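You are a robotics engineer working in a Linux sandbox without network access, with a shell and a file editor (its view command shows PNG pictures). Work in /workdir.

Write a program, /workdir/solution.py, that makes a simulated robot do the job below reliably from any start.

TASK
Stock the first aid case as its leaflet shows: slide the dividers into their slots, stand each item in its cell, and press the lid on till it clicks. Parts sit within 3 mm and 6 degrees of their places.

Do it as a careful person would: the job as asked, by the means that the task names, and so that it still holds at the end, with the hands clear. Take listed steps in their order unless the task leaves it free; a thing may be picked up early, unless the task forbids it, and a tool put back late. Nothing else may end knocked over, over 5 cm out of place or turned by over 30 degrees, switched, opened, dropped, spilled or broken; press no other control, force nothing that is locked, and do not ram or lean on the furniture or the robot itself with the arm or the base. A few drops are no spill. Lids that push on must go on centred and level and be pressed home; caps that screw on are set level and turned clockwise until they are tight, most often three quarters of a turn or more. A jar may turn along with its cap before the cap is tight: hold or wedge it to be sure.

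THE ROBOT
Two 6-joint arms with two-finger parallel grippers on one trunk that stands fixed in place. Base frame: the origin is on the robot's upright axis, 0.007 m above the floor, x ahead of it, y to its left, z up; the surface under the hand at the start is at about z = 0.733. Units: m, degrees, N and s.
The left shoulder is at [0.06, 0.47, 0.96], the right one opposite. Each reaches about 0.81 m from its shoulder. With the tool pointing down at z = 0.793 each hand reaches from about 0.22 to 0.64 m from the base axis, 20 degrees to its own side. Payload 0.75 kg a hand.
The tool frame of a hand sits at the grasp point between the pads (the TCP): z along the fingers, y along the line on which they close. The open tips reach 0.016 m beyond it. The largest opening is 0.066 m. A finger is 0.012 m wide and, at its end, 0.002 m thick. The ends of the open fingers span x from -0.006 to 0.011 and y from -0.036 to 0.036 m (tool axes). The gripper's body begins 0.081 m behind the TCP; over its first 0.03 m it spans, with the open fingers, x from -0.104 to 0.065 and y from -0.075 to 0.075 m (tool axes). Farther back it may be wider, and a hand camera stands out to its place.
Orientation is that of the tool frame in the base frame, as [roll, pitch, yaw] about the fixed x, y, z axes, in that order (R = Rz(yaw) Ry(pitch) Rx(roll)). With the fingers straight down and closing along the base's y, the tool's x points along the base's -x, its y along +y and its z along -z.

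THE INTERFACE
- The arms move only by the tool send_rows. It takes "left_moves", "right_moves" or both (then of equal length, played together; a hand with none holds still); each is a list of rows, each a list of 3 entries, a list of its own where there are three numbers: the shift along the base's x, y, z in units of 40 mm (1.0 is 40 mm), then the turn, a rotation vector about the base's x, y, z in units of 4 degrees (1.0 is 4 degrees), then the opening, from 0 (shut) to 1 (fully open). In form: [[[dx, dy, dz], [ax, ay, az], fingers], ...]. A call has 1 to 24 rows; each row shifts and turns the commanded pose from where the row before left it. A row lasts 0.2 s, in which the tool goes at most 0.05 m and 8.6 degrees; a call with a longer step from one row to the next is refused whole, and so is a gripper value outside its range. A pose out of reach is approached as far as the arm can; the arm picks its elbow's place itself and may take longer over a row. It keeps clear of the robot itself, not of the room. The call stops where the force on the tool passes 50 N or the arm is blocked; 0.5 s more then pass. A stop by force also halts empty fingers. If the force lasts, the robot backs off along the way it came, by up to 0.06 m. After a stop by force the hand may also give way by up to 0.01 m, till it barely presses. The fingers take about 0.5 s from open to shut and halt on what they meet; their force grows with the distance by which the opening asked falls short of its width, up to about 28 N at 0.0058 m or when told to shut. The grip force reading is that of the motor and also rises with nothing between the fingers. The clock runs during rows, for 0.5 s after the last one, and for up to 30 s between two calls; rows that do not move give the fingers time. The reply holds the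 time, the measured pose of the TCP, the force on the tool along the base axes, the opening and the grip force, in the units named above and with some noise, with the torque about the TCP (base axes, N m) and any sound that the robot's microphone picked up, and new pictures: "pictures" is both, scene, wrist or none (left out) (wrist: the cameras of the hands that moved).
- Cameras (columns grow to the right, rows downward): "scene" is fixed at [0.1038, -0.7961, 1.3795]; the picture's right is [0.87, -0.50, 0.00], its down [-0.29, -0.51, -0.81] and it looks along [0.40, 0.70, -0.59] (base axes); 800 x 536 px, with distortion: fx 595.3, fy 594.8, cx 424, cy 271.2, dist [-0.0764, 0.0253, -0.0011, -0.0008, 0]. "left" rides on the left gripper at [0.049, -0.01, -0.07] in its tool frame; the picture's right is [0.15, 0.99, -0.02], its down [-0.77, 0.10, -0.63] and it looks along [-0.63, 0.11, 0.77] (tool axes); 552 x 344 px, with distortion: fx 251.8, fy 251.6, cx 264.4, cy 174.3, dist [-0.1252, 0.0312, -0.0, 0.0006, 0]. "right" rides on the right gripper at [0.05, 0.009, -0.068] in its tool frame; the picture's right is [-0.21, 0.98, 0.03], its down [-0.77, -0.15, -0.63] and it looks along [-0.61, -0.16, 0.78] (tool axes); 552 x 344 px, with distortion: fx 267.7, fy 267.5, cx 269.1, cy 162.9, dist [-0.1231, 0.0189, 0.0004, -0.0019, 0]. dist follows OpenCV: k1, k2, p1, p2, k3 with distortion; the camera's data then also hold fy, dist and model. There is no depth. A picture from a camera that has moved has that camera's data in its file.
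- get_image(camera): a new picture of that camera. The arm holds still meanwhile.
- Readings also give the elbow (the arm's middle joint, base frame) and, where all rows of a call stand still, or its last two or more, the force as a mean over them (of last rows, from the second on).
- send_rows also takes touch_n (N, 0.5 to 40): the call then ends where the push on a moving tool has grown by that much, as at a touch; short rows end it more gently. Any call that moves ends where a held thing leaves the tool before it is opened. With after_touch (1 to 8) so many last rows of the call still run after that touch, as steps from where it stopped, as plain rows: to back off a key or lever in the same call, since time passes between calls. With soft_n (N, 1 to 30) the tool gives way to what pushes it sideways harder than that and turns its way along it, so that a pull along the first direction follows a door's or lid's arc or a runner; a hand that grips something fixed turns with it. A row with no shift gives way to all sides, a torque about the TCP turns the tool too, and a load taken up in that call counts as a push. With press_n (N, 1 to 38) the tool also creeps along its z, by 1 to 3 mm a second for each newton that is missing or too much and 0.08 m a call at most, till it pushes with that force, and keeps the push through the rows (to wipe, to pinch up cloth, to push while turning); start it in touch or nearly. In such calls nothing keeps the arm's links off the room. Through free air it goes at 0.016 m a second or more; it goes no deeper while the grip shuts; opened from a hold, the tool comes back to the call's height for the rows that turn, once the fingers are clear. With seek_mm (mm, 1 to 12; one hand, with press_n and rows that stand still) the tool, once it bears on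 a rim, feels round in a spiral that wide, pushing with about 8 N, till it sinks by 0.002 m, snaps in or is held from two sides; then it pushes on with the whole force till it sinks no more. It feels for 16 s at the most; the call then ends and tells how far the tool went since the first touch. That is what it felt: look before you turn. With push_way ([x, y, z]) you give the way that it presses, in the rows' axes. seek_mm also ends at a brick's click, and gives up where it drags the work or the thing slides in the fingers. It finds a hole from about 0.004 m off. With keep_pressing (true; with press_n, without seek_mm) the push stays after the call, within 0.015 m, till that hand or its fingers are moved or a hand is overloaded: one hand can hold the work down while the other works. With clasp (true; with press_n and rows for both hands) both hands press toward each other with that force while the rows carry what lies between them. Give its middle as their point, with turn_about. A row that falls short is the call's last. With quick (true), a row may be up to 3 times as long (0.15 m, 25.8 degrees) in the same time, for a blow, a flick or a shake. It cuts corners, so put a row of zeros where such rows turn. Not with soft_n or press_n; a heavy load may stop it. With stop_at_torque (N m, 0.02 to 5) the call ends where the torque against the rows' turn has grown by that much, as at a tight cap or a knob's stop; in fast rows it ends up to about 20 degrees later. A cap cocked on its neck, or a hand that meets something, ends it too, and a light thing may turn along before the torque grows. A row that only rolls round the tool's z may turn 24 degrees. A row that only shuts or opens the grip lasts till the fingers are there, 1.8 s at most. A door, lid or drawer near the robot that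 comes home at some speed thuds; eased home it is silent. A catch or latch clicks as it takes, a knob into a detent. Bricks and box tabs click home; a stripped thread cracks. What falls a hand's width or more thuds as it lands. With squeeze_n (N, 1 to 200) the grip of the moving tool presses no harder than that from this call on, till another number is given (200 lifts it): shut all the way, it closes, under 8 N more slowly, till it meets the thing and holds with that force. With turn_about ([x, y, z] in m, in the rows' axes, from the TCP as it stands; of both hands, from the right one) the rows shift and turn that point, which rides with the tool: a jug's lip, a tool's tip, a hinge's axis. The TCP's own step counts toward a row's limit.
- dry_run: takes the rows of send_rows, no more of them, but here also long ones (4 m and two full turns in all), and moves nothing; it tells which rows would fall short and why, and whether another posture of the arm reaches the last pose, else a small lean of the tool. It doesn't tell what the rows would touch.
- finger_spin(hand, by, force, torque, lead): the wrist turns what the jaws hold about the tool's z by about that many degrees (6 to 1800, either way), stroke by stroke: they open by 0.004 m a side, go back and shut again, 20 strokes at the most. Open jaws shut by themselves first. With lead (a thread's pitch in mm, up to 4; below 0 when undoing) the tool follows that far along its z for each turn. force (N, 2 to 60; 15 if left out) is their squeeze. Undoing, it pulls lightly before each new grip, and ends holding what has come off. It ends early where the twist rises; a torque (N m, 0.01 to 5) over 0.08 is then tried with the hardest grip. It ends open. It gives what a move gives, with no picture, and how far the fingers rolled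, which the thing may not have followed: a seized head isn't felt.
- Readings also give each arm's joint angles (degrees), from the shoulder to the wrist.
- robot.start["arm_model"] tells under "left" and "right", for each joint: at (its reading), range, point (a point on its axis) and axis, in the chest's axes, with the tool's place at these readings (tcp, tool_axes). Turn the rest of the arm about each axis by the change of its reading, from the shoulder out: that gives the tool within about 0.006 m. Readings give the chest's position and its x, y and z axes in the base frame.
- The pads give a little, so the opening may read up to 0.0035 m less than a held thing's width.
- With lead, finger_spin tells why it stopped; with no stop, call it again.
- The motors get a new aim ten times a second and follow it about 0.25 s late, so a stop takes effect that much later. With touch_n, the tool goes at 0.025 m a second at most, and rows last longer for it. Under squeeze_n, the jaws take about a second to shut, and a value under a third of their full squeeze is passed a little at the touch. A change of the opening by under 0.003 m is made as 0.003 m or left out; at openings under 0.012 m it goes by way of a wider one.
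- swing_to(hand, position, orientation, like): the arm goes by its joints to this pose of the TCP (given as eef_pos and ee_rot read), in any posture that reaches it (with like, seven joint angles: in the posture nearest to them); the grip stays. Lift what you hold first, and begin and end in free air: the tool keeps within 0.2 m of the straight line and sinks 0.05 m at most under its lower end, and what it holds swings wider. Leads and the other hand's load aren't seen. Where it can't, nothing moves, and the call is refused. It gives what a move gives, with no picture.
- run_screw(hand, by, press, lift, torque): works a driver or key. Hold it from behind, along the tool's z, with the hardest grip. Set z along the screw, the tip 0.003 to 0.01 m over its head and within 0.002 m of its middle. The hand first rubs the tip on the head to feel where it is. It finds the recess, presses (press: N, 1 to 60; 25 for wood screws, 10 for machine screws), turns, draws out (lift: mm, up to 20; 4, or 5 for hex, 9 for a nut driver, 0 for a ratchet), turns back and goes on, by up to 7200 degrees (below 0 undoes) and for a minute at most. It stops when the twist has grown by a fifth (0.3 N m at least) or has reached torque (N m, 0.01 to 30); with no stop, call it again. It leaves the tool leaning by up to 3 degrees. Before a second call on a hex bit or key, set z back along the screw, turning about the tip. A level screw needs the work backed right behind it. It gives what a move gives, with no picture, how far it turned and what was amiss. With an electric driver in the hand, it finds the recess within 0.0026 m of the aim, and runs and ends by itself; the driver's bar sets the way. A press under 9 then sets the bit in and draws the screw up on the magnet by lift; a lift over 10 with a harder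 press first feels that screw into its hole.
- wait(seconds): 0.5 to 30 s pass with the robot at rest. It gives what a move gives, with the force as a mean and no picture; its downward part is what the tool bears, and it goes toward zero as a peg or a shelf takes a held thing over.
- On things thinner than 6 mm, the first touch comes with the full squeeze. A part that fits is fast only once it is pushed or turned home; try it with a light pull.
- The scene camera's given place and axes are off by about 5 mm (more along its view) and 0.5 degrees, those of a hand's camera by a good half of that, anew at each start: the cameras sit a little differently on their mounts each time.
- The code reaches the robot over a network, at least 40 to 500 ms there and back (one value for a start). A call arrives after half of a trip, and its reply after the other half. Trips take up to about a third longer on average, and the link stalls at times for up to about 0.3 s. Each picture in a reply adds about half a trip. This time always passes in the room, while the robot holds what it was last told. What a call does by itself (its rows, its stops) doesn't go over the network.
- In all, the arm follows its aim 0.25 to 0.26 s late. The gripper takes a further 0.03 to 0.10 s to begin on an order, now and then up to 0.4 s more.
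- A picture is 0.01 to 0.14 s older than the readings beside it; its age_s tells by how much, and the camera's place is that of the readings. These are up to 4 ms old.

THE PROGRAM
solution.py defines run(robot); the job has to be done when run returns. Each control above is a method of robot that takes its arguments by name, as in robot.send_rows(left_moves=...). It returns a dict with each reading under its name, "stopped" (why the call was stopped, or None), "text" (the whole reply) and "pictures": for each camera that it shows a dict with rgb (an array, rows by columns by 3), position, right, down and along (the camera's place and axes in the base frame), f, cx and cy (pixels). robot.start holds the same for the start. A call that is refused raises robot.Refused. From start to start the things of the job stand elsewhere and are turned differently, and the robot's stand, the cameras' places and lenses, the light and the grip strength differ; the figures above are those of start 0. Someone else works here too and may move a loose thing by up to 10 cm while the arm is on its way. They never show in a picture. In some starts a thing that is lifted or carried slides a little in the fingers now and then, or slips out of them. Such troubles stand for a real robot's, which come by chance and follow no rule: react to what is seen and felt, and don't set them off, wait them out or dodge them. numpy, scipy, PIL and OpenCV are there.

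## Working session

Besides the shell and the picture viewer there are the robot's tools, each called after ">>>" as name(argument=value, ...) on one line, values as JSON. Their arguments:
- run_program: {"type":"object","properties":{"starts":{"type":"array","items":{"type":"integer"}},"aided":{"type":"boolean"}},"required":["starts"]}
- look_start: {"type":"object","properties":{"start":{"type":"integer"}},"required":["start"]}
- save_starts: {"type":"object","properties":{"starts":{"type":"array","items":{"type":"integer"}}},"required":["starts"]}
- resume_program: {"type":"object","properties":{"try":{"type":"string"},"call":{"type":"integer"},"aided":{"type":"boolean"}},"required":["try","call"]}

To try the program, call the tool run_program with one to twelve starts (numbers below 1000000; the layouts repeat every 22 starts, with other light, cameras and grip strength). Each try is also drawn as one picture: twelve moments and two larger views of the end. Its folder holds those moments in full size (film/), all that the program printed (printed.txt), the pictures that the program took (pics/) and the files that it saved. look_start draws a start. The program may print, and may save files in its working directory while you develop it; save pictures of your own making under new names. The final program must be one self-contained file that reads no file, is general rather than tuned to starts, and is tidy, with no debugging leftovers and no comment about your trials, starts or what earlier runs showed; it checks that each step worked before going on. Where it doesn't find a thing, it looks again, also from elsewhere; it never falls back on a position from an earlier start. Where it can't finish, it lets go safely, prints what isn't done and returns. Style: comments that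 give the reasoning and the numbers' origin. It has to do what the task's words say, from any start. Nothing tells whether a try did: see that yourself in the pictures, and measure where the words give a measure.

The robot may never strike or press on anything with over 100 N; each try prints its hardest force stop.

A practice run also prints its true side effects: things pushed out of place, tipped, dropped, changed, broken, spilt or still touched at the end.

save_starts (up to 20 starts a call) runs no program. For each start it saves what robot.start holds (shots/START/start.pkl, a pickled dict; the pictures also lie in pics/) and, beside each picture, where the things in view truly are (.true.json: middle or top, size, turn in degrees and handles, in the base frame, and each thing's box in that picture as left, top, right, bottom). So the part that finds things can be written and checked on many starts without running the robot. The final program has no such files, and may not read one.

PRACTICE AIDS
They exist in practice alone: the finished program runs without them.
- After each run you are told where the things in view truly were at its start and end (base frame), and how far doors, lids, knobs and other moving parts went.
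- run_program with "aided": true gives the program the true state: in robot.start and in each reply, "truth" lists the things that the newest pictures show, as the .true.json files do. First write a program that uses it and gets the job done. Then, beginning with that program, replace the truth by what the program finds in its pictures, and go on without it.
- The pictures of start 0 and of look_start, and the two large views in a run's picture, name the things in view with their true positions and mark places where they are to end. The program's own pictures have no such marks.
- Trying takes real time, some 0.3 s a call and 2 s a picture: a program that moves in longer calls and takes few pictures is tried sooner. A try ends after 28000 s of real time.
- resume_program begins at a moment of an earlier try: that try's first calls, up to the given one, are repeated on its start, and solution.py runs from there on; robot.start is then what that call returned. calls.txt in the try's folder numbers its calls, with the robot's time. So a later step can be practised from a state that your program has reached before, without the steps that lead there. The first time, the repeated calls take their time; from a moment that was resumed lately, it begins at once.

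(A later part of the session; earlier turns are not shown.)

```bash
cd /workdir && cmp solution.py final_v6.py; awk '/take elastic/{f=1} f' runs/081_start342/log.txt | grep -v 'fit case\|TEXT\|feel\|settle\|LAG\|fit after\|weight' | tr -s ' ' | cut -c1-150 | head -120
```

```text
266 take elastic bandage left (373.2 328.2 752.2 y32.8 t0.0) cost 2.3 tip [ 0. 0. 43.] axis [ 42.3 0. -90.6]
267 fit before (373.9 329.2 751.3 y3.1 t0.1) s0.66 c0.93 n199
267 shift [ 0.6 1. -0.9 0. 0.1 0.3]
269 fit before (372.7 328.2 751.4 y3.3 t0.2) s0.54 c0.94 n117
269 shift [-1.1 -0.9 0.1 0. 0. 0.3]
273 gap 26.5 0.7
275 surprise 1.0
276 fit near (431.0 47.5 748.5 y3.6 t0.1) s0.37 c1.00 n3
276 truth elastic bandage [ 99.9 -33.1 114. ] tilt None yaw -4 mine [101.1 -33.1 112.2] tilt 0.1 yaw -29.9
282 fit near (431.3 47.0 748.1 y3.7 t0.2) s0.59 c0.79 n129
282 truth elastic bandage [ 98.8 -35. 53. ] tilt None yaw -4 mine [ 99.5 -35.1 51.8] tilt 0.4 yaw -30.4
283 lower [-0.7 0.7 1.7 -0.4 -0.2 0.1]
290 surprise 2.1
291 surprise 1.2
292 surprise 1.2
293 surprise 1.4
294 surprise 0.7
295 surprise 1.2
296 surprise 0.4
298 surprise 1.7
298 SEAT elastic bandage [-0.4 -0.1 -0.6 -0.6 -0.8 -3.8] s0.71 c0.93
298 truth elastic bandage [ 98.8 -35. 33. ] tilt None yaw -4 mine [ 99.6 -35.2 32.9] tilt 1.0 yaw -33.8
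299 surprise 0.9
299 SEAT elastic bandage [-0.2 0. -0.5 0. 1.3 -0.7] s0.68 c0.95
299 truth elastic bandage [ 98.8 -35. 33. ] tilt None yaw -4 mine [ 99.8 -35.1 33. ] tilt 1.3 yaw -30.7
300 surprise 0.9
300 SEAT elastic bandage [-0.3 0.1 -0.3 -0.4 -1.6 -1.1] s0.72 c0.93
300 truth elastic bandage [ 98.8 -35. 33. ] tilt None yaw -4 mine [ 99.7 -35. 33.2] tilt 1.6 yaw -31.1
300 UNSEATED elastic bandage
300 CHECKPOINT 11 cpu 116
300 take elastic bandage left (533.9 18.6 754.1 y-27.3 t1.6) cost 0.3 tip [ 0. 0. 43.] axis [ 42.3 0. -90.6]
301 fit before (536.3 20.3 754.1 y-25.4 t1.7) s0.39 c0.88 n79
301 shift [ 2.5 1.7 0. 0.1 -0.1 1.8]
301 MISHAP the elastic bandage is not where it was
301 CHECKPOINT 11 cpu 116
303 SEARCH ['elastic bandage'] [477.1 39.1 892.8]
306 fit elastic bandage (533.1 18.0 752.2 y151.6 t0.0) s0.62 c0.90 n146
306 fit elastic bandage (702.5 -25.6 751.0 y165.4 t0.0) s0.64 c0.67 n70
306 fit elastic bandage (528.8 15.9 753.4 y-0.4 t0.0) s0.53 c0.69 n331
306 fit elastic bandage (689.3 -68.6 747.5 y88.9 t0.0) s0.32 c0.98 n73
306 fit elastic bandage (371.5 -162.5 753.7 y93.3 t0.0) s0.32 c0.90 n38
306 fit elastic bandage (686.8 -69.0 750.6 y1.5 t0.0) s0.23 c0.89 n135
306 fit elastic bandage (338.0 -36.5 744.7 y1.4 t0.0) s0.25 c0.83 n143
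306 fit elastic bandage (333.9 -33.2 749.7 y94.5 t0.0) s0.21 c0.90 n83
306 fit elastic bandage (339.1 -116.0 752.9 y-1.4 t0.0) s0.16 c0.90 n234
306 fit elastic bandage (641.9 63.9 750.7 y-1.1 t0.0) s0.13 c0.59 n267
306 fit elastic bandage (724.1 -82.3 787.4 y77.3 t101.2) s0.54 c0.98 n108
306 MISHAP no grip takes the elastic bandage to its place
306 CHECKPOINT 11 cpu 157
306 SEARCH ['elastic bandage'] [394.2 61.1 946.2]
309 fit elastic bandage (535.3 18.1 750.5 y146.6 t0.0) s0.62 c0.89 n105
309 fit elastic bandage (535.3 15.3 747.2 y1.8 t0.0) s0.54 c0.70 n202
309 fit elastic bandage (321.0 -183.6 747.6 y96.0 t0.0) s0.24 c1.00 n49
309 fit elastic bandage (312.8 -87.5 746.1 y98.7 t0.0) s0.25 c1.00 n70
309 fit elastic bandage (342.8 -30.8 746.3 y89.0 t0.0) s0.35 c0.70 n97
309 fit elastic bandage (308.7 -39.5 747.9 y93.8 t0.0) s0.23 c0.96 n76
309 fit elastic bandage (272.4 -25.9 751.1 y-0.2 t0.0) s0.20 c0.73 n247
309 fit elastic bandage (348.7 -122.2 747.0 y-0.9 t0.0) s0.16 c0.77 n188
309 fit elastic bandage (328.1 141.5 751.5 y-1.4 t0.0) s0.06 c0.96 n397
309 fit elastic bandage (343.6 254.8 751.8 y0.7 t0.0) s0.08 c0.53 n170
309 fit elastic bandage (532.9 11.5 750.8 y153.8 t8.5) s0.67 c0.89 n115
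309 take elastic bandage left (532.9 11.5 750.8 y153.8 t8.5) cost 1.5 tip [ 0. 0. 43.] axis [-42.3 0. -90.6]
311 fit before (531.8 11.2 750.8 y148.9 t8.5) s0.64 c1.00 n78
311 shift [-1.2 -0.3 0. -0. -0.1 -4.8]
311 surprise 0.9
313 fit before (531.6 11.5 750.8 y147.8 t8.5) s0.58 c1.00 n117
313 shift [-2.1 0.1 0. -0. -0. -5.9]
313 surprise 0.8
316 gap 25.4 0.7
318 lower [ 0.7 1. 1.9 -0.4 -0.4 0.1]
325 surprise 1.2
328 surprise 1.3
329 surprise 1.2
330 surprise 0.9
331 surprise 1.2
332 surprise 0.7
333 surprise 0.5
335 surprise 1.4
335 SEAT elastic bandage [-0.3 3.6 -0.8 0.1 1.4 0.8] s0.68 c0.94
335 truth elastic bandage [ 99. -32. 33.] tilt None yaw -4 mine [ 99.7 -31.5 32.7] tilt 1.4 yaw -29.2
336 surprise 0.8
336 SEAT elastic bandage [-0.1 3.6 -0.7 -0.5 -1. 3. ] s0.71 c0.94
336 truth elastic bandage [ 99. -32. 33.] tilt None yaw -4 mine [ 99.9 -31.5 32.8] tilt 1.1 yaw -27.0
337 surprise 0.9
337 SEAT elastic bandage [-0.2 3.4 -0.7 -0.9 -0.7 3.3] s0.73 c0.94
337 truth elastic bandage [ 99. -32. 33.] tilt None yaw -4 mine [ 99.8 -31.7 32.8] tilt 1.1 yaw -26.7
337 UNSEATED elastic bandage
337 CHECKPOINT 11 cpu 197
337 take elastic bandage left (533.2 21.7 753.7 y-22.9 t1.1) cost 0.3 tip [ 0. 0. 43.] axis [ 42.3 0. -90.6]
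338 fit before (534.4 22.9 753.7 y155.0 t1.0) s0.39 c0.88 n87
338 shift [ 1.2 1.3 0. 0. 0.1 -2.2]
338 MISHAP the elastic bandage is not where it was
338 CHECKPOINT 11 cpu 197
340 SEARCH ['elastic bandage'] [475.2 39.2 892.6]
343 fit elastic bandage (533.7 23.0 752.0 y146.6 t0.0) s0.59 c0.92 n157
343 fit elastic bandage (704.0 -26.0 750.1 y166.7 t0.0) s0.65 c0.68 n63
343 fit elastic bandage (698.5 111.4 751.1 y1.0 t0.0) s0.47 c0.79 n38
343 fit elastic bandage (528.0 18.2 753.1 y-0.9 t0.0) s0.48 c0.70 n304
343 fit elastic bandage (334.8 -30.7 752.6 y94.7 t0.0) s0.30 c0.89 n47
343 fit elastic bandage (685.7 -71.6 749.1 y89.2 t0.0) s0.29 c0.98 n61
343 fit elastic bandage (653.6 59.7 755.9 y0.3 t0.0) s0.20 c0.44 n283
343 fit elastic bandage (656.8 17.7 753.5 y0.8 t0.0) s0.20 c0.44 n272
343 fit elastic bandage (302.8 -67.7 750.1 y0.3 t0.0) s0.08 c0.93 n160
343 fit elastic bandage (509.0 164.4 753.2 y-0.1 t0.0) s0.03 c0.94 n354
343 fit elastic bandage (538.3 25.5 751.7 y156.6 t7.5) s0.66 c0.90 n153
343 take elastic bandage left (538.3 25.5 751.7 y156.6 t7.5) cost 1.8 tip [ 0. 0. 43.] axis [-42.3 0. -90.6]
345 fit before (538.4 26.7 751.7 y155.1 t7.5) s0.59 c0.95 n82
345 shift [ 0.1 1.3 0. -0. 0. -1.5]
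345 surprise 1.3
347 fit before (538.4 26.4 751.7 y154.4 t7.5) s0.47 c0.96 n106
347 shift [-0.4 1.2 0. -0. 0. -2. ]
347 surprise 0.7
350 gap 32.0 1.0
352 lower [-1.1 -0. 1.2 0. -0.2 0.1]
358 surprise 2.3
361 surprise 1.1
362 surprise 1.5
363 surprise 1.3
364 surprise 2.5
365 surprise 1.0
```

```bash
cd /workdir && cmp solution.py final_v6.py && echo same && wc -l solution.py && ls
```

```text
same
2175 solution.py
__pycache__
ana6.py
ana7.py
ana8.py
ana9.py
be2.pkl
be2_a.pkl
bset.py
build.sh
cal
cal0.pkl
cal10.pkl
cal16.pkl
cam.py
col.pkl
data.py
dev.py
dev_v3.py
dev_view.py
e059.txt
e066.txt
e068.txt
e074.txt
e080.txt
e1.py
e2.py
e233.txt
e3.py
e4.py
e5
e5.py
ed.py
endcheck.py
ev.py
exp1.py
exp2.py
exp_b.py
exp_cal.py
exp_firm.py
exp_pinch.py
exp_roll.py
exp_survey.py
final_v2.py
final_v3.py
final_v4.py
final_v5.py
final_v6.py
fing.py
fitcase.py
fitfinger.py
force.txt
fr.py
glare.pkl
hold2.pkl
jolt2.pkl
jt.py
kin.py
lg.sh
m.jpg
method.txt
mont.py
mounts.pkl
old_chain.py
oval2.pkl
pics
place.pkl
plot.py
probe.py
probe233.py
probe256.py
probe256b.py
probe256c.py
probe_narrow.py
probe_tail.py
probe_tail2.py
rel.py
replay.py
resume.txt
runs
shots
sm.py
solution.py
src
src_v2
src_v3
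src_v4
src_v5
src_v6
src_v7
src_v8
start0
stop_at.txt
t.py
t_adj.py
t_after.py
t_b2.py
t_b3.py
t_b4.py
t_b5.py
t_band.py
t_be1.py
t_be2.py
t_be3.py
t_bend.py
t_best.py
t_bias.py
t_bset.py
t_budget.py
t_case.py
t_col.py
t_col2.py
t_div.py
t_dt2.py
t_dt3.py
t_dtilt.py
t_dv.py
t_face.py
t_feel.py
t_fing.py
t_gap.py
t_glare.py
t_grip.py
t_hand.py
t_hand2.py
t_hand3.py
t_hold.py
t_hold1.py
t_hold2.py
t_hold3.py
t_hold4.py
t_items.py
t_jolt.py
t_jolt2.py
t_k.py
t_l.py
t_leaf.py
t_leaf2.py
t_leaf3.py
t_leaf4.py
t_lever.py
t_lid.py
t_lid2.py
t_lid3.py
t_lid4.py
t_lidshift.py
t_map.py
t_map2.py
t_one.py
t_order.py
t_oval.py
t_oval2.py
t_oval3.py
t_oval4.py
t_place.py
t_plan.py
t_plan2.py
t_press.py
t_raised.py
t_roll.py
t_roll2.py
t_roll3.py
t_round.py
t_round2.py
t_shape.py
t_shape2.py
t_short.py
t_snap.py
t_state.py
t_station.py
t_still.py
t_tray.py
t_tray2.py
t_tray3.py
t_wide.py
t_z.py
tail_dev.py
tidy.py
tk.py
tq.py
tr.py
v
variant.txt
```

```bash
cd /workdir && cat src/60_job.py
```

```text
# ----------------------------------------------------------------------------
# The job
# ----------------------------------------------------------------------------

# By how much a held part may be off, about the fingers' ends, if it has stayed as gripped and if it hasn't.
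UNMOVED = np.array([0.7, 0.4, 0.7, 0.6, 0.8, 0.8]) * spread(MM, DEG)
SLID = np.array([3, 0.4, 3, 2, 4, 1.5]) * spread(MM, DEG)
IN_SEAT = np.diag([3 * MM, 3 * MM, 0.7 * MM, 1 * DEG, 1 * DEG, 3 * DEG])
BULGE = np.array([0.65 * MM, 0, 0])     # by which the soft roll squeezes out to the fingers' thicker side
TOLERANCE = 3 * MM


def sits(fit, seat, allowed):
    """Whether the part is seen so near its seat, and a degree inside the six that the task allows."""
    x, y, z = fit.thing.middle - seat.middle
    turn = wrap(yaw_of(fit.thing.frame), np.pi) if len(seat.turns) == 2 else 0
    return (fit.confirmed and np.linalg.norm([x, y, max(z, 0)]) < allowed      # nothing sinks into the floor
            and np.hypot(tilt_of(fit.thing.frame), turn) < 5 * DEG)


def likeliest(fits):
    """The best of these fits, each given with the merit that its kind of pose has beforehand."""
    return max(fits, key=lambda entry: entry[0].merit + entry[1])[0]


def is_near(thing, goal):
    """Whether this is an item that stands in the goal's cell, turned as it is to be."""
    return thing.kind in ITEMS and np.abs(carry(goal - thing.frame, thing.corners)).max() < 12 * MM


class Job(Bench):
    def __init__(self, robot):
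        super().__init__(robot)
        self.tries = collections.Counter()      # for each seat
        self.stations = {}                      # where the case was left for each arm's stage of the work
        self.taken_from = None                  # the poses of part and tool at the last grip

    def bring_case(self):
        """Slides the case to where the next stage is easy: the dividers, or the items and the lid."""
        seats = [seat for seat in self.empty_seats if seat.kind is DIVIDER] or self.empty_seats
        tasks = [(self.left if seat.kind in ITEMS else self.right, seat) for seat in seats]
        last = self.stations.get(seats[0].kind is DIVIDER)
        if last is not None and np.abs(carry(last, FOOT) - carry(self.case.frame, FOOT)).max() < 0.02:
            return
        # A touch on their tray topples the dividers, so it is given a wider berth.
        berth = self.trays[0].at(pose((0, 7 * MM * (seats[0].kind is DIVIDER), 0)) @ self.trays[0].frame)
        obstacles = Terrain(0, [*self.trays, berth, *self.leaflet, *filter(self.is_outside, self.loose)])
        for _ in range(5):
            station = plan_station(self.case, tasks, obstacles, self.borders)
            way = [] if station is None else plan_slide(self.case.frame, station, obstacles)
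            if way: note('station', brief(station), 'room', obstacles.room(np.array([self.case.frame, *way]), FOOT) / MM)  #DEV
            terrain = self.terrain(without=self.case)
            while way and np.isinf((move := plan_haul(self.free_arms, self.case, way, terrain)).cost):
                del way[-2:]
            if not way:
                break
            self.slide_case(move, way)
            self.find_case()
            note('   now', brief(self.case.frame))  #DEV
        self.stations[seats[0].kind is DIVIDER] = self.case.frame

    def slide_case(self, move, way):
        """The case twists in the fingers and the arm trails, so each leg starts from a new sighting."""
        arm, grip = move.arm, inverse(self.case.frame) @ move.origin @ move.grip
        note('slide', arm.side, brief(self.case.frame), brief(way[-1]), 'grip', grip[:3, 3] / MM, 'cost %.1f' % move.cost)  #DEV
        arm.opening = move.opening
        self.travel(arm, raised(self.case.frame @ grip, 0.05), pictures='wrist', squeeze_n=CASE.squeeze)
        calibration = copy.deepcopy(self.tracker.estimate)      # views from so near would only spoil it
        seen = self.sight_case(arm.view())
        if seen is None:
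            return
        tool = seen @ grip
        arm.move(raised(tool, 0.025), pace=0.012)
        if arm.feel(tool):
            arm.grip(CASE.squeeze)
            note('   gap', arm.gap)  #DEV
            for goal in way + way[-1:]:
                tool = goal @ inverse(raised(self.case.frame, goal[2, 3] - self.tracker.table)) @ tool
                if arm.gap < 2 * MM or not arm.chain.reaches(tool):
                    break
                moved = arm.move(tool, pace=0.008, free=False, stride=5 * MM, pictures='wrist')
                self.tracker.doubt(4 * MM, 3 * DEG, arm.tool @ inverse(grip))
                if self.sight_case(arm.view()) is None or not moved or arm.miss(tool).max() > 0.015:
                    break
                grip = inverse(self.case.frame) @ arm.tool
                note('   leg', mmdeg(step_to(goal, self.case.frame))[[0, 1, 5]], mmdeg(step_to(tool, arm.tool)))  #DEV
            arm.relax()
            arm.release()
        self.tracker.estimate = calibration
        self.tracker.doubt(0.01, 5 * DEG, self.case.frame)
        arm.move(raised(arm.tool, 0.045), pace=0.015)

    def direct_move(self, seat):
        """The move that brings the handiest part of its kind to the seat; None if there is no such part."""
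        def plan(thing):
            goals = self.case.frame @ seat.frame @ seat.turns
            nearest = min(goals, key=lambda goal: np.linalg.norm(goal - thing.frame))
            planner, goal = (plan_shift, nearest) if is_near(thing, nearest) else (plan_move, goals[0])
            return planner(self.arms, thing, goal, self.terrain(thing))

        return min((plan(thing) for thing in self.loose if thing.kind is seat.kind),
                   key=lambda move: move.cost, default=None)

    def next_seat(self):
        """The first empty one; but an item that is hemmed in on the table waits till others have made room."""
        def blocked(seat):
            move = self.direct_move(seat)
            return move and np.isinf(move.cost) and self.is_outside(move.thing)

        seats = list(itertools.takewhile(lambda seat: seat.kind in ITEMS, self.empty_seats))
        if not seats or len(self.free_arms) < 2:
            return self.empty_seats[0]
        return next(itertools.filterfalse(blocked, seats), min(seats, key=lambda seat: self.tries[seat]))

    def choose(self, seat):
        """The next move toward the seat, by way of a stop on the table if the part needs a new grip."""
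        goal, move = self.case.frame @ seat.frame, self.direct_move(seat)
        if move is None:
            raise Stuck(f'the {seat.name} is not to be found')
        if move.cost > 13:      # more than two easy moves would cost
            others = self.hiders(move.thing)
            places = itertools.islice(free_places(self.tracker.table, self.trays, others, self.borders), 8)
            stops = [upright(*place, yaw * DEG) @ rest
                     for place in places for yaw in range(0, 360, 45) for rest in move.thing.rests]
            room = Terrain(0, others).room(np.reshape(stops, (-1, 4, 4)), skin_of(move.thing.solids, 10 * MM))
            move = plan_move(self.arms, move.thing, goal, self.terrain(move.thing), np.array(stops)[room > 8 * MM])
        if np.isinf(move.cost):
            self.loose.remove(move.thing)
            raise Mishap(f'no grip takes the {seat.name} to its place')
        return move

    def sight_loose(self, thing, view, near=False):
        """The part as this view has it. A dent has no sure size, so it tells less than the table or the case.

        A jolted divider leans in its holder by 12 degrees. From `near` it shows edge on, which hides its tilt.
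        """
        tilting = 0.3 if near else 1
        freedom = NUDGED * [1, 1, not thing.dented, tilting, tilting, 1]
        leans = (0, -12, 12) if thing.kind is DIVIDER and not near else (0,)
        guesses = [thing.at(thing.frame @ pose(turn=(0, lean * DEG, 0))) for lean in leans]
        fit = max((best_fit(guess, [view], self.hiders(), freedom) for guess in guesses), key=lambda fit: fit.merit)
        show('before', fit)  #DEV
        note('   shift', mmdeg(step_to(thing.frame, fit.thing.frame)))  #DEV
        if not fit.confirmed:
            raise Mishap(f'the {thing.name} is not where it was')
        if not thing.dented or self.is_outside(thing):
            return fit.thing
        in_case = inverse(self.case.frame) @ thing.frame
        self.sight_case(view)
        return thing.at(self.case.frame @ in_case)

    def take(self, move, lift=0.04):
        """Picks the part up, after a look at it past the fingers and another from just above it."""
        arm, thing = move.arm, move.thing
        grip, tool = inverse(thing.frame) @ move.origin @ move.grip, move.origin @ move.grip
        note('take', thing.name, arm.side, brief(move.origin), 'cost %.1f' % (move.cost - 3), 'tip', carry(move.grip, TIP) / MM, 'axis', move.grip[:3, 2] * 100)  #DEV
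        rise = carry(thing.frame, thing.corners)[:, 2].max() - carry(tool, TIP)[2] + 8 * MM
        arm.opening = OPEN
        aside = np.sign(arm.mount[1, 3]) * (OPEN - move.opening) / 2
        terrain, skin = self.terrain(), arm.skin(OPEN)
        peeks = [raised(tool @ pose((30 * MM, aside, -back * MM)), up * MM)
                 for up in range(0, 100, 10) for back in (60, 90)]
        peek = next((peek for peek in peeks if terrain.clearance(peek, skin)[0] > 0.01), peeks[-1])
        self.travel(arm, peek, pictures='wrist', squeeze_n=CASE.squeeze)
        self.loose.remove(thing)
        thing = self.sight_loose(thing, arm.view())
        tool, arm.opening = thing.frame @ grip, move.opening
        arm.move(raised(tool, max(rise + 16 * MM, arm.tool[2, 3] - tool[2, 3])), pace=0.02)
        arm.move(raised(tool, rise), pace=0.012, pictures='wrist')
        tool = self.sight_loose(thing, arm.view(), near=True).frame @ grip
        arm.settle(raised(tool, rise), 2 * MM, 4 * MM)
        if not arm.feel(tool):
            raise Mishap(f'the fingers met something at the {thing.name}')
        arm.settle(tool, 2 * MM)
        # A divider that is pushed, snatched or lifted briskly jolts its tray, and the others fall.
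        delicate = thing.kind is DIVIDER
        if delicate:
            arm.centre(tool, 0.45 * MM)
        self.gripped.add(thing.kind)
        for squeeze in [5, 20] * delicate + [thing.squeeze]:    # a jump from light to full may be left out
            arm.grip(squeeze)
        note('   gap %.1f' % (arm.gap / MM), arm.reply[arm.side + '_gripper_force'])  #DEV
        if not 0.4 * move.width < arm.gap < move.width + 6 * MM:
            raise Mishap(f'the fingers missed the {thing.name}')
        self.taken_from, arm.clamp = (tool @ inverse(move.grip), tool), arm.gap
        shift = (inverse(arm.tool) @ tool)[:3, 3] * [1, 0, 1] + BULGE * thing.soft      # the fingers centre it
        arm.held = thing.kind.squeezed.at(pose(shift) @ inverse(move.grip))
        arm.bear(thing.weight)
        if delicate:
            arm.move(raised(arm.tool, 0.014), pace=0.004, stride=2 * MM)
        arm.move(raised(tool, lift), pace=0.3 * lift, free=thing.kind is not LID)
        if thing.kind is LID:
            arm.draw_in()

    def sight_held(self, view):
        """Measures how the part sits in the fingers, where it may have slid down or swung.

        One view leaves some doubt, so a greater change is believed only if it fits clearly better.
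        """
        arm, axes, hiders = view.arm, view.tool[:3, :3], self.hiders()
        if arm.held.soft:       # its dent varies more than its place does
            return
        guess = arm.held.at(view.tool @ arm.held.frame)
        freedom = linalg.block_diag(axes, axes)
        freedom[:3, 3:] = np.cross(axes.T, guess.place - carry(view.tool, TIP)).T
        fits = [(Fit(guess, [view], hiders, freedom * UNMOVED, (4, 3, 2)), 0.1 * (guess.kind in ITEMS)),
                (best_fit(guess, [view], hiders, freedom * SLID), 0)]
        if guess.kind is LID and arm.gap < arm.clamp:       # gripped askew, its handle may have rolled
            bar = pose((0, 0, 80 * MM))
            for roll in np.arange(-12, 13, 2) * DEG:
                frame = guess.frame @ bar @ pose(turn=(roll, 0, 0)) @ inverse(bar)
                fit = best_fit(guess.at(frame), [view], hiders, freedom * SLID)
                fits.append((fit, fit.support - fits[1][0].support - 0.06))
        if max(fit.support for fit, _ in fits[1:]) < 0.6:
            frames = [raised(guess.frame, -drop * MM) for drop in (8, 16, 24, 32)]
            frames += [view.tool @ pose(TIP + (0, 0, z * MM), (0, turn * DEG, 0)) @ pose(-TIP) @ arm.held.frame
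                       for turn in range(-30, 31, 10) for z in (0, 8)]
            fits += [(best_fit(guess.at(frame), [view], hiders, 1.5 * freedom * SLID), -0.1) for frame in frames]
        fit = likeliest(fits)
        show('held', fit)  #DEV
        note('   in hand', mmdeg(step_to(np.eye(4), inverse(guess.frame) @ fit.thing.frame)))  #DEV
        if fit.confirmed:
            arm.held = arm.held.at(inverse(view.tool) @ fit.thing.frame)

    def vantage(self, arm, tool):
        """A pose near this one, turned alike, from which much of the case shows past the hand and its load."""
        steps = np.linspace(-1, 1, 7) * (0.09 + arm.held.size[1] * 0.6)
        shifts = np.array(list(itertools.product(steps, steps, (0.012, 0.05))))
        tools = np.array([pose(shift) @ tool for shift in shifts])
        usable = (arm.chain.slack(tools) > 0) & (self.terrain().clearance(tools, arm.skin(arm.gap)) > 0.01)
        costs = np.sum((shifts / 0.15) ** 2, 1) + strain(arm, 2 * arm.held.weight, tools)
        view, best = copy.copy(arm.last_view), (np.inf, raised(tool, 0.012))
        view.gap = arm.gap
        for cost, tool in sorted(zip(costs[usable], tools[usable]), key=lambda entry: entry[0]):
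            if cost + 0.2 < best[0]:
                view.refresh(tool)
                outline = Outline(view, self.case, [*self.hiders(self.case), arm.held.sign.at(tool @ arm.held.frame)])
                best = min(best, (cost + 150 / (outline.count + 1), tool), key=lambda entry: entry[0])
        return best[1]

    def hover(self, arm, seat, target):
        """Brings the held part to the target over its seat, and returns the case's pose as seen from there."""
        for number in range(4):
            self.travel(arm, self.vantage(arm, self.case.frame @ target @ inverse(arm.held.frame)), pictures='wrist')
            self.sight_held(arm.view())
            case = self.sight_case(arm.last_view)
            if case is None and number % 2 == 0:        # the other hand has a free view
                self.find_case()
                self.bring_case()
                continue
            case = self.case.frame if case is None else case
            if not self.has_room(arm, raised(case @ seat @ inverse(arm.held.frame), 8 * MM)):
                break
            self.travel(arm, case @ target @ inverse(arm.held.frame), pace=0.02, pictures='wrist')
< truncated lines 257-258 >
...(arm.view(), case, sure=number == 3 and arm.held.kind is LID)) is not None:
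                return case
        raise Mishap(f'the {arm.held.name} cannot be put in as it is held')

    def sight_both(self, view, case, sure=False):
        """Refines the case's pose by what little shows of it; None if it or the held part has shifted."""
        arm, before = view.arm, view.arm.held
        self.sight_held(view)
        part = arm.held.sign.at(view.tool @ arm.held.frame)
        fit = best_fit(CASE.at(case), [view], [*self.tracker.contents(case), part], 0.3 * JOLTED)
        show('near', fit)  #DEV
        compare(part, fit.thing.frame)  #DEV
        gone = not sure and fit.support < 0.35 and fit.count > 60
        if gone or np.linalg.norm(arm.held.middle - before.middle) > 4 * MM:
            note('SHIFTED')  #DEV
            arm.held = before
            return None
        return fit.thing.frame if fit.support > 0.5 and fit.count > 40 else case

    def slide_in(self, arm, seat):
        """A divider has 0.6 mm of play lengthwise and no lead-in, which is less than the arm errs.

        So it goes in by one corner, is drawn against that end of the slot, and is then set level.
        """
        def tilted(end, angle, inward, upward):
            corner = np.array([0, end * DIVIDER.size[1] / 2, 0])
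            shift = np.array([0, end * (0.65 - inward), RIM - FLOOR + upward]) * MM
            return seat @ pose(corner + shift, (-end * angle * DEG, 0, 0)) @ pose(-corner)

        def ease(end):
            """The corner on the camera's side goes first, unless the other is easier to reach."""
            slack = arm.chain.slack(self.case.frame @ tilted(end, 8, 0, 0) @ inverse(arm.held.frame))
            return min(slack, 0), end * arm.held.frame[0, 1]

        def sunk():
            return RIM * MM - carry(inverse(case) @ arm.tool @ arm.held.frame, DIVIDER.corners)[:, 2].min()

        for inward in (2.7, 4, 1.5, 2.7, 5):
            end = max((1, -1), key=ease)
            case = self.hover(arm, seat, tilted(end, 8, inward, 9))
            tools = [case @ tilted(end, *step) @ inverse(arm.held.frame) for step in (
                (8, inward, 4), (8, inward, -9), (7, inward - 4, -12), (0, inward - 4.5, -16), (0, 0, -31))]
            arm.move(tools[0], pace=0.01)
            arm.settle(tools[0], 1.5 * MM, 4 * MM)
            arm.move(tools[1], pace=0.006, free=False)
            note('   corner %.1f' % (sunk() / MM), mmdeg(step_to(tools[1], arm.tool)))  #DEV
            if sunk() > 3 * MM:
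                arm.move(*tools[2:4], pace=0.004, free=False)
                note('   half %.1f' % (sunk() / MM), mmdeg(step_to(tools[3], arm.tool)))  #DEV
                if sunk() > 9 * MM:
                    arm.move(tools[4], pace=0.008, free=False)
                    note('   down %.1f' % (sunk() / MM), mmdeg(step_to(tools[4], arm.tool)))  #DEV
                    return
            arm.move(raised(arm.tool, sunk() + 15 * MM), pace=0.008, free=False)
        raise Mishap('the divider does not go into its slot')

    @staticmethod
    def lower(arm, frame):
        """Whether the held item gets right to the floor; a bottle that falls by only 2 mm rocks out of place."""
        down = raised(frame @ inverse(arm.held.frame), -2 * MM)
        arm.move(raised(down, 9 * MM), down, pace=0.006, free=False)
        note('      lower', mmdeg(step_to(down, arm.tool)))  #DEV
        arm.settle(down, 0.9 * MM, 3 * MM, free=False)
        return arm.miss(down)[1] < 9 * MM

    def stand_in(self, arm, seat):
        """Lowers the item in stages from above its neighbours, with a last look when it is in its cell.

        A thin box swings in the fingers at a touch, so in an end cell it keeps off the divider's tab.
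        """
        outward = 3 * np.sign(seat[0, 3]) * (abs(seat[0, 3]) > (UNITS / 2 - 0.75) * PITCH * MM)
        for _ in range(3):
            case = self.hover(arm, seat, raised(seat, 80 * MM))
            high, over, past, inside = (case @ pose(np.multiply(step, MM)) @ seat @ inverse(arm.held.frame)
                                        for step in ((outward, 0, 76), (outward, 0, 54), (0, 0, 35), (0, 0, 15)))
            arm.move(high, pace=0.012)
            if arm.feel(over):
                arm.settle(over, 1.4 * MM, 4 * MM)
                if arm.feel(past) and arm.feel(inside, pictures='wrist'):
                    if (case := self.sight_both(arm.view(), case)) is not None and self.lower(arm, case @ seat):
                        return
            arm.move(raised(past, 55 * MM), pace=0.012, free=False)
        raise Mishap(f'the {arm.held.name} does not go into its cell')

    def shift(self, move):
        """Betters an item's place without lifting it out of its cell, so that it can neither catch nor fall."""
        self.take(move, lift=9 * MM)
        self.lower(move.arm, self.taken_from[0] @ inverse(move.origin) @ move.goal)

    def put_on(self, arm, seat):
        """The lid fits as closely, so it is hooked over one corner, drawn against it and set level.

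        That corner goes down by half of the 9 mm from the rim to the flange, lest it catch outside the flange.
        It is the one nearest the shoulder, which then only has to sink; so far out it may be too weak to lift.
        """
        def tilted(share, outward, upward):
            corner, shift = np.array([0.128 * x, 0.067 * y, 0]), np.array([outward * x, outward * y, upward]) * MM
            return seat @ pose(corner + shift, share * DEG * np.array([-3 * y, 1.6 * x, 0])) @ pose(-corner)

        x, y, _ = np.sign(carry(inverse(self.case.frame @ seat), arm.chain.shoulder))
        arm.heard = ''
        for outward, height in ((2.2, 4), (3.5, 4), (1.2, 2), (2.2, 5.5)):
            case = self.hover(arm, seat, tilted(1, 0, 60))
            high, round_items, over, hooked, *rest = (case @ tilted(*step) @ inverse(arm.held.frame) for step in (
                (1, 0, 55), (1, 0, 32), (1, outward, 14), (1, outward, height),
                (1, -2, height - 1), (0, -1.5, -1), (0, 0, -4)))
            arm.move(high, pace=0.012)
            if arm.feel(round_items) and arm.feel(over):
                arm.settle(over, 1.5 * MM, 2 * MM)
                arm.feel(hooked, pace=0.005)
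                arm.settle(hooked, 1.5 * MM, 2.5 * MM, free=False)
                for tool in rest:
                    note('   lid', mmdeg(step_to(np.eye(4), inverse(case @ seat) @ arm.tool @ arm.held.frame)), arm.force)  #DEV
                    arm.feel(tool, pace=0.005)
                note('   lid', mmdeg(step_to(np.eye(4), inverse(case @ seat) @ arm.tool @ arm.held.frame)), arm.force)  #DEV
                if np.all(arm.miss(rest[-1]) < (6 * MM, 11 * MM)):      # its edge is past the rim
                    arm.press((12, 22, 29, 34, 38, 41, 44), until=lambda: arm.clicked)
            if arm.clicked:
                return
            note('LID FAILED')  #DEV
            arm.move(high, pace=0.008, free=False)
            self.check_items()
        raise Mishap('the lid does not click home')

    def set_down(self, arm, frame):
        """Puts the held part down at this pose on the table."""
        note('SET DOWN', brief(frame))  #DEV
        tool = frame @ inverse(arm.held.frame)
        self.travel(arm, raised(tool, 0.04))
        for height in (0.015, -0.001):
            arm.feel(raised(tool, height), pace=0.006)
        self.loose.append(self.let_go(arm).at(frame))

    @staticmethod
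    def let_go(arm):
        part = arm.held
        arm.release()
        if part and part.kind is DIVIDER:       # it can cling to a finger at its tab's foot; a rub strips it off
            arm.move(raised(arm.tool, -3.5 * MM), pace=0.004, free=False)
        arm.move(raised(arm.tool, 0.04), pace=0.01)
        return part

    def leave_lid(self, arm):
        """Pressing drives the fingers down past the handle, where one could hook it; so they open wide.

        The weight of a hooked case would hold the soft arm back on its way up.
        """
        low = arm.tool
        for opening in 50 * MM, OPEN:
            arm.opening = opening
            self.let_go(arm)
            if arm.miss(low)[1] > 0.028:
                return
            arm.feel(low)
        raise Stuck('the hand does not come free of the handle')

    def sight_seated(self, part, views):
        """The part as these views have it; they and the part are in the case's frame."""
        others = [CASE.at(np.eye(4)), *(other for other in self.seated.values() if other is not part)]
        if part.dented:
            return blended_fit(part, DENTS, views, others, IN_SEAT)
        close = Fit(part, views, others, IN_SEAT, (2, 2))       # print can't lead this astray
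        fits = [(close, 0), (best_fit(part, views, others, IN_SEAT), 0)]
        if part.kind is DIVIDER:        # it may have caught on its way down and slid in the fingers
            fits += [(best_fit(part.at(raised(part.frame, up * MM)), views, others, TUMBLED), -0.2) for up in (10, 20)]
        return likeliest(fits)

    def inspect(self, arm, seats, distance, leeway=0.0):
        """Checks in two or three views that the parts sit well. The others are loose again, or missing.

        The views err by up to a millimetre, and the lid's snap can shift an item by as much. So at first much
        less is allowed than the task does; but a slot holds its divider, and a dented roll is hard to better.
        """
        def passes(seat):
            if seat.kind in ITEMS and self.tries[seat] <= FORCE * seat.soft and not leeway: return False  #DEV
            allowed = (1.5 + 0.25 * self.tries[seat] + 0.5 * (seat.kind is DIVIDER) + 0.3 * seat.soft) * MM + leeway
            return len(views) > 1 and sits(fits[seat], seat, min(allowed, TOLERANCE) - 0.3 * MM * (3 - len(views)))

        views, fits = [], {}
        place = carry(self.case.frame, np.mean([seat.middle for seat in seats], 0))
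        for view in self.looks(arm, place, distance, ((25, 30, -30), (15, -45, 15), (35, 0, 30))):
            if (case := self.sight_case(view)) is None:
                self.find_case()
                continue
            view.refresh(inverse(case) @ view.tool)
            views.append(view)
            for seat in seats:
                fits[seat] = self.sight_seated(self.seated[seat], views)
                show('after', fits[seat])  #DEV
                note('   SEAT', seat.name, mmdeg(np.r_[fits[seat].thing.middle - seat.middle, step_to(self.seated[seat].frame, fits[seat].thing.frame)[3:]]), 's%.2f c%.2f' % (fits[seat].support, fits[seat].colouring))  #DEV
                compare(fits[seat].thing.at(case @ fits[seat].thing.frame), case)  #DEV
            seats = list(itertools.filterfalse(passes, seats))
            if not seats:
                return
        for seat in filter(fits.get, seats):
            note('UNSEATED', seat.name)  #DEV
            del self.seated[seat]
            if (fit := fits[seat]).confirmed:
                self.loose.append(fit.thing.at(self.case.frame @ fit.thing.frame))
                if sits(fit, seat, TOLERANCE) and np.isinf(self.direct_move(seat).cost):    # it will do, and must
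                    self.loose.pop()
                    self.seated[seat] = fit.thing

    def check_items(self):
        """Makes sure that none has been pushed aside since it was put in."""
        items = [seat for seat in self.seats if seat.kind in ITEMS]
        self.inspect(self.free_arms[0], items, 0.28, leeway=0.3 * MM)
        if not all(seat in self.seated for seat in items):
            raise Mishap(f'the {self.empty_seats[0].name} has shifted in its cell')

    def stock(self, seat):
        """Moves one part to the seat or toward it."""
        self.free_hands()
        self.search(self.at_work[0].tool[:3, 3])
        self.unseen = []
        self.bring_case()
        if seat.kind is LID:
            self.check_items()
        move = self.choose(seat)
        target = inverse(self.case.frame) @ move.goal
        move.arm.tried += [move.origin @ move.grip, move.goal @ move.grip]
        if is_near(move.thing.at(move.origin), move.goal):
            self.shift(move)
        else:
            self.take(move)
            if not move.last:
                self.set_down(move.arm, move.goal)
                return
            {DIVIDER: self.slide_in, LID: self.put_on}.get(seat.kind, self.stand_in)(move.arm, target)
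        self.seated[seat], move.arm.tried = move.arm.held.at(target), []
        if seat.kind is LID:
            self.leave_lid(move.arm)
        else:
            self.let_go(move.arm)
            self.inspect(move.arm, [seat], 0.2)

    def put_back(self, arm):
        """Where it was taken. If it has swung too far for that, the hand goes back as it came."""
        frame, tool = self.taken_from
        if not self.has_room(arm, raised(frame, 8 * MM) @ inverse(arm.held.frame)):
            feet = [carry(stand, arm.held.corners)[:, 2].min() for stand in (frame, tool @ arm.held.frame)]
            frame = raised(tool, max(0, feet[0] - feet[1])) @ arm.held.frame
        self.set_down(arm, frame)

    def free_hands(self):
        """Puts back what a hand holds, and lifts the fingers clear."""
        for arm in self.arms:
            if arm.held:
                self.put_back(arm)
            elif arm.tool[2, 3] < self.tracker.table + 0.11:
                self.let_go(arm)

    def work(self):
        if self.seats: self.survey = bool  #DEV
        if not any(attempt(self.survey) for _ in range(3)):
            raise Stuck('the things on the table cannot be made out')
        while self.empty_seats:
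            checkpoint(self)  #DEV
            seat = self.next_seat()
            self.tries[seat] += 1
            if self.tries[seat] > 10:
                raise Stuck(f'the {seat.name} would not go into its place')
            if self.tries[seat] == 1:
                self.left.tried, self.right.tried = [], []
            if self.tries[seat] % 3 == 0:       # another place for the case may help
                self.stations.clear()
            attempt(self.stock, seat)


def attempt(step, *arguments):
    """Whether the step gets through without a mishap."""
    try:
        step(*arguments)
    except Mishap as mishap:
        note('MISHAP', mishap)  #DEV
        print(f'Trying again, as {mishap}.')
        return False
    return True


def run(robot):
    job = Job(robot)
    job = restore(job, robot)  #DEV
    try:
        job.work()
        job.withdraw()
        print('The case is stocked, its lid has clicked home, and the hands are clear.')
    except Stuck as trouble:
        left = ', '.join(seat.name for seat in job.empty_seats) or ('nothing' if job.seats else 'everything')
        print(f'Not done, as {trouble}. Still to be put in place: {left}.')
        for step in job.free_hands, job.withdraw:
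            with contextlib.suppress(Stuck):
                step()
```

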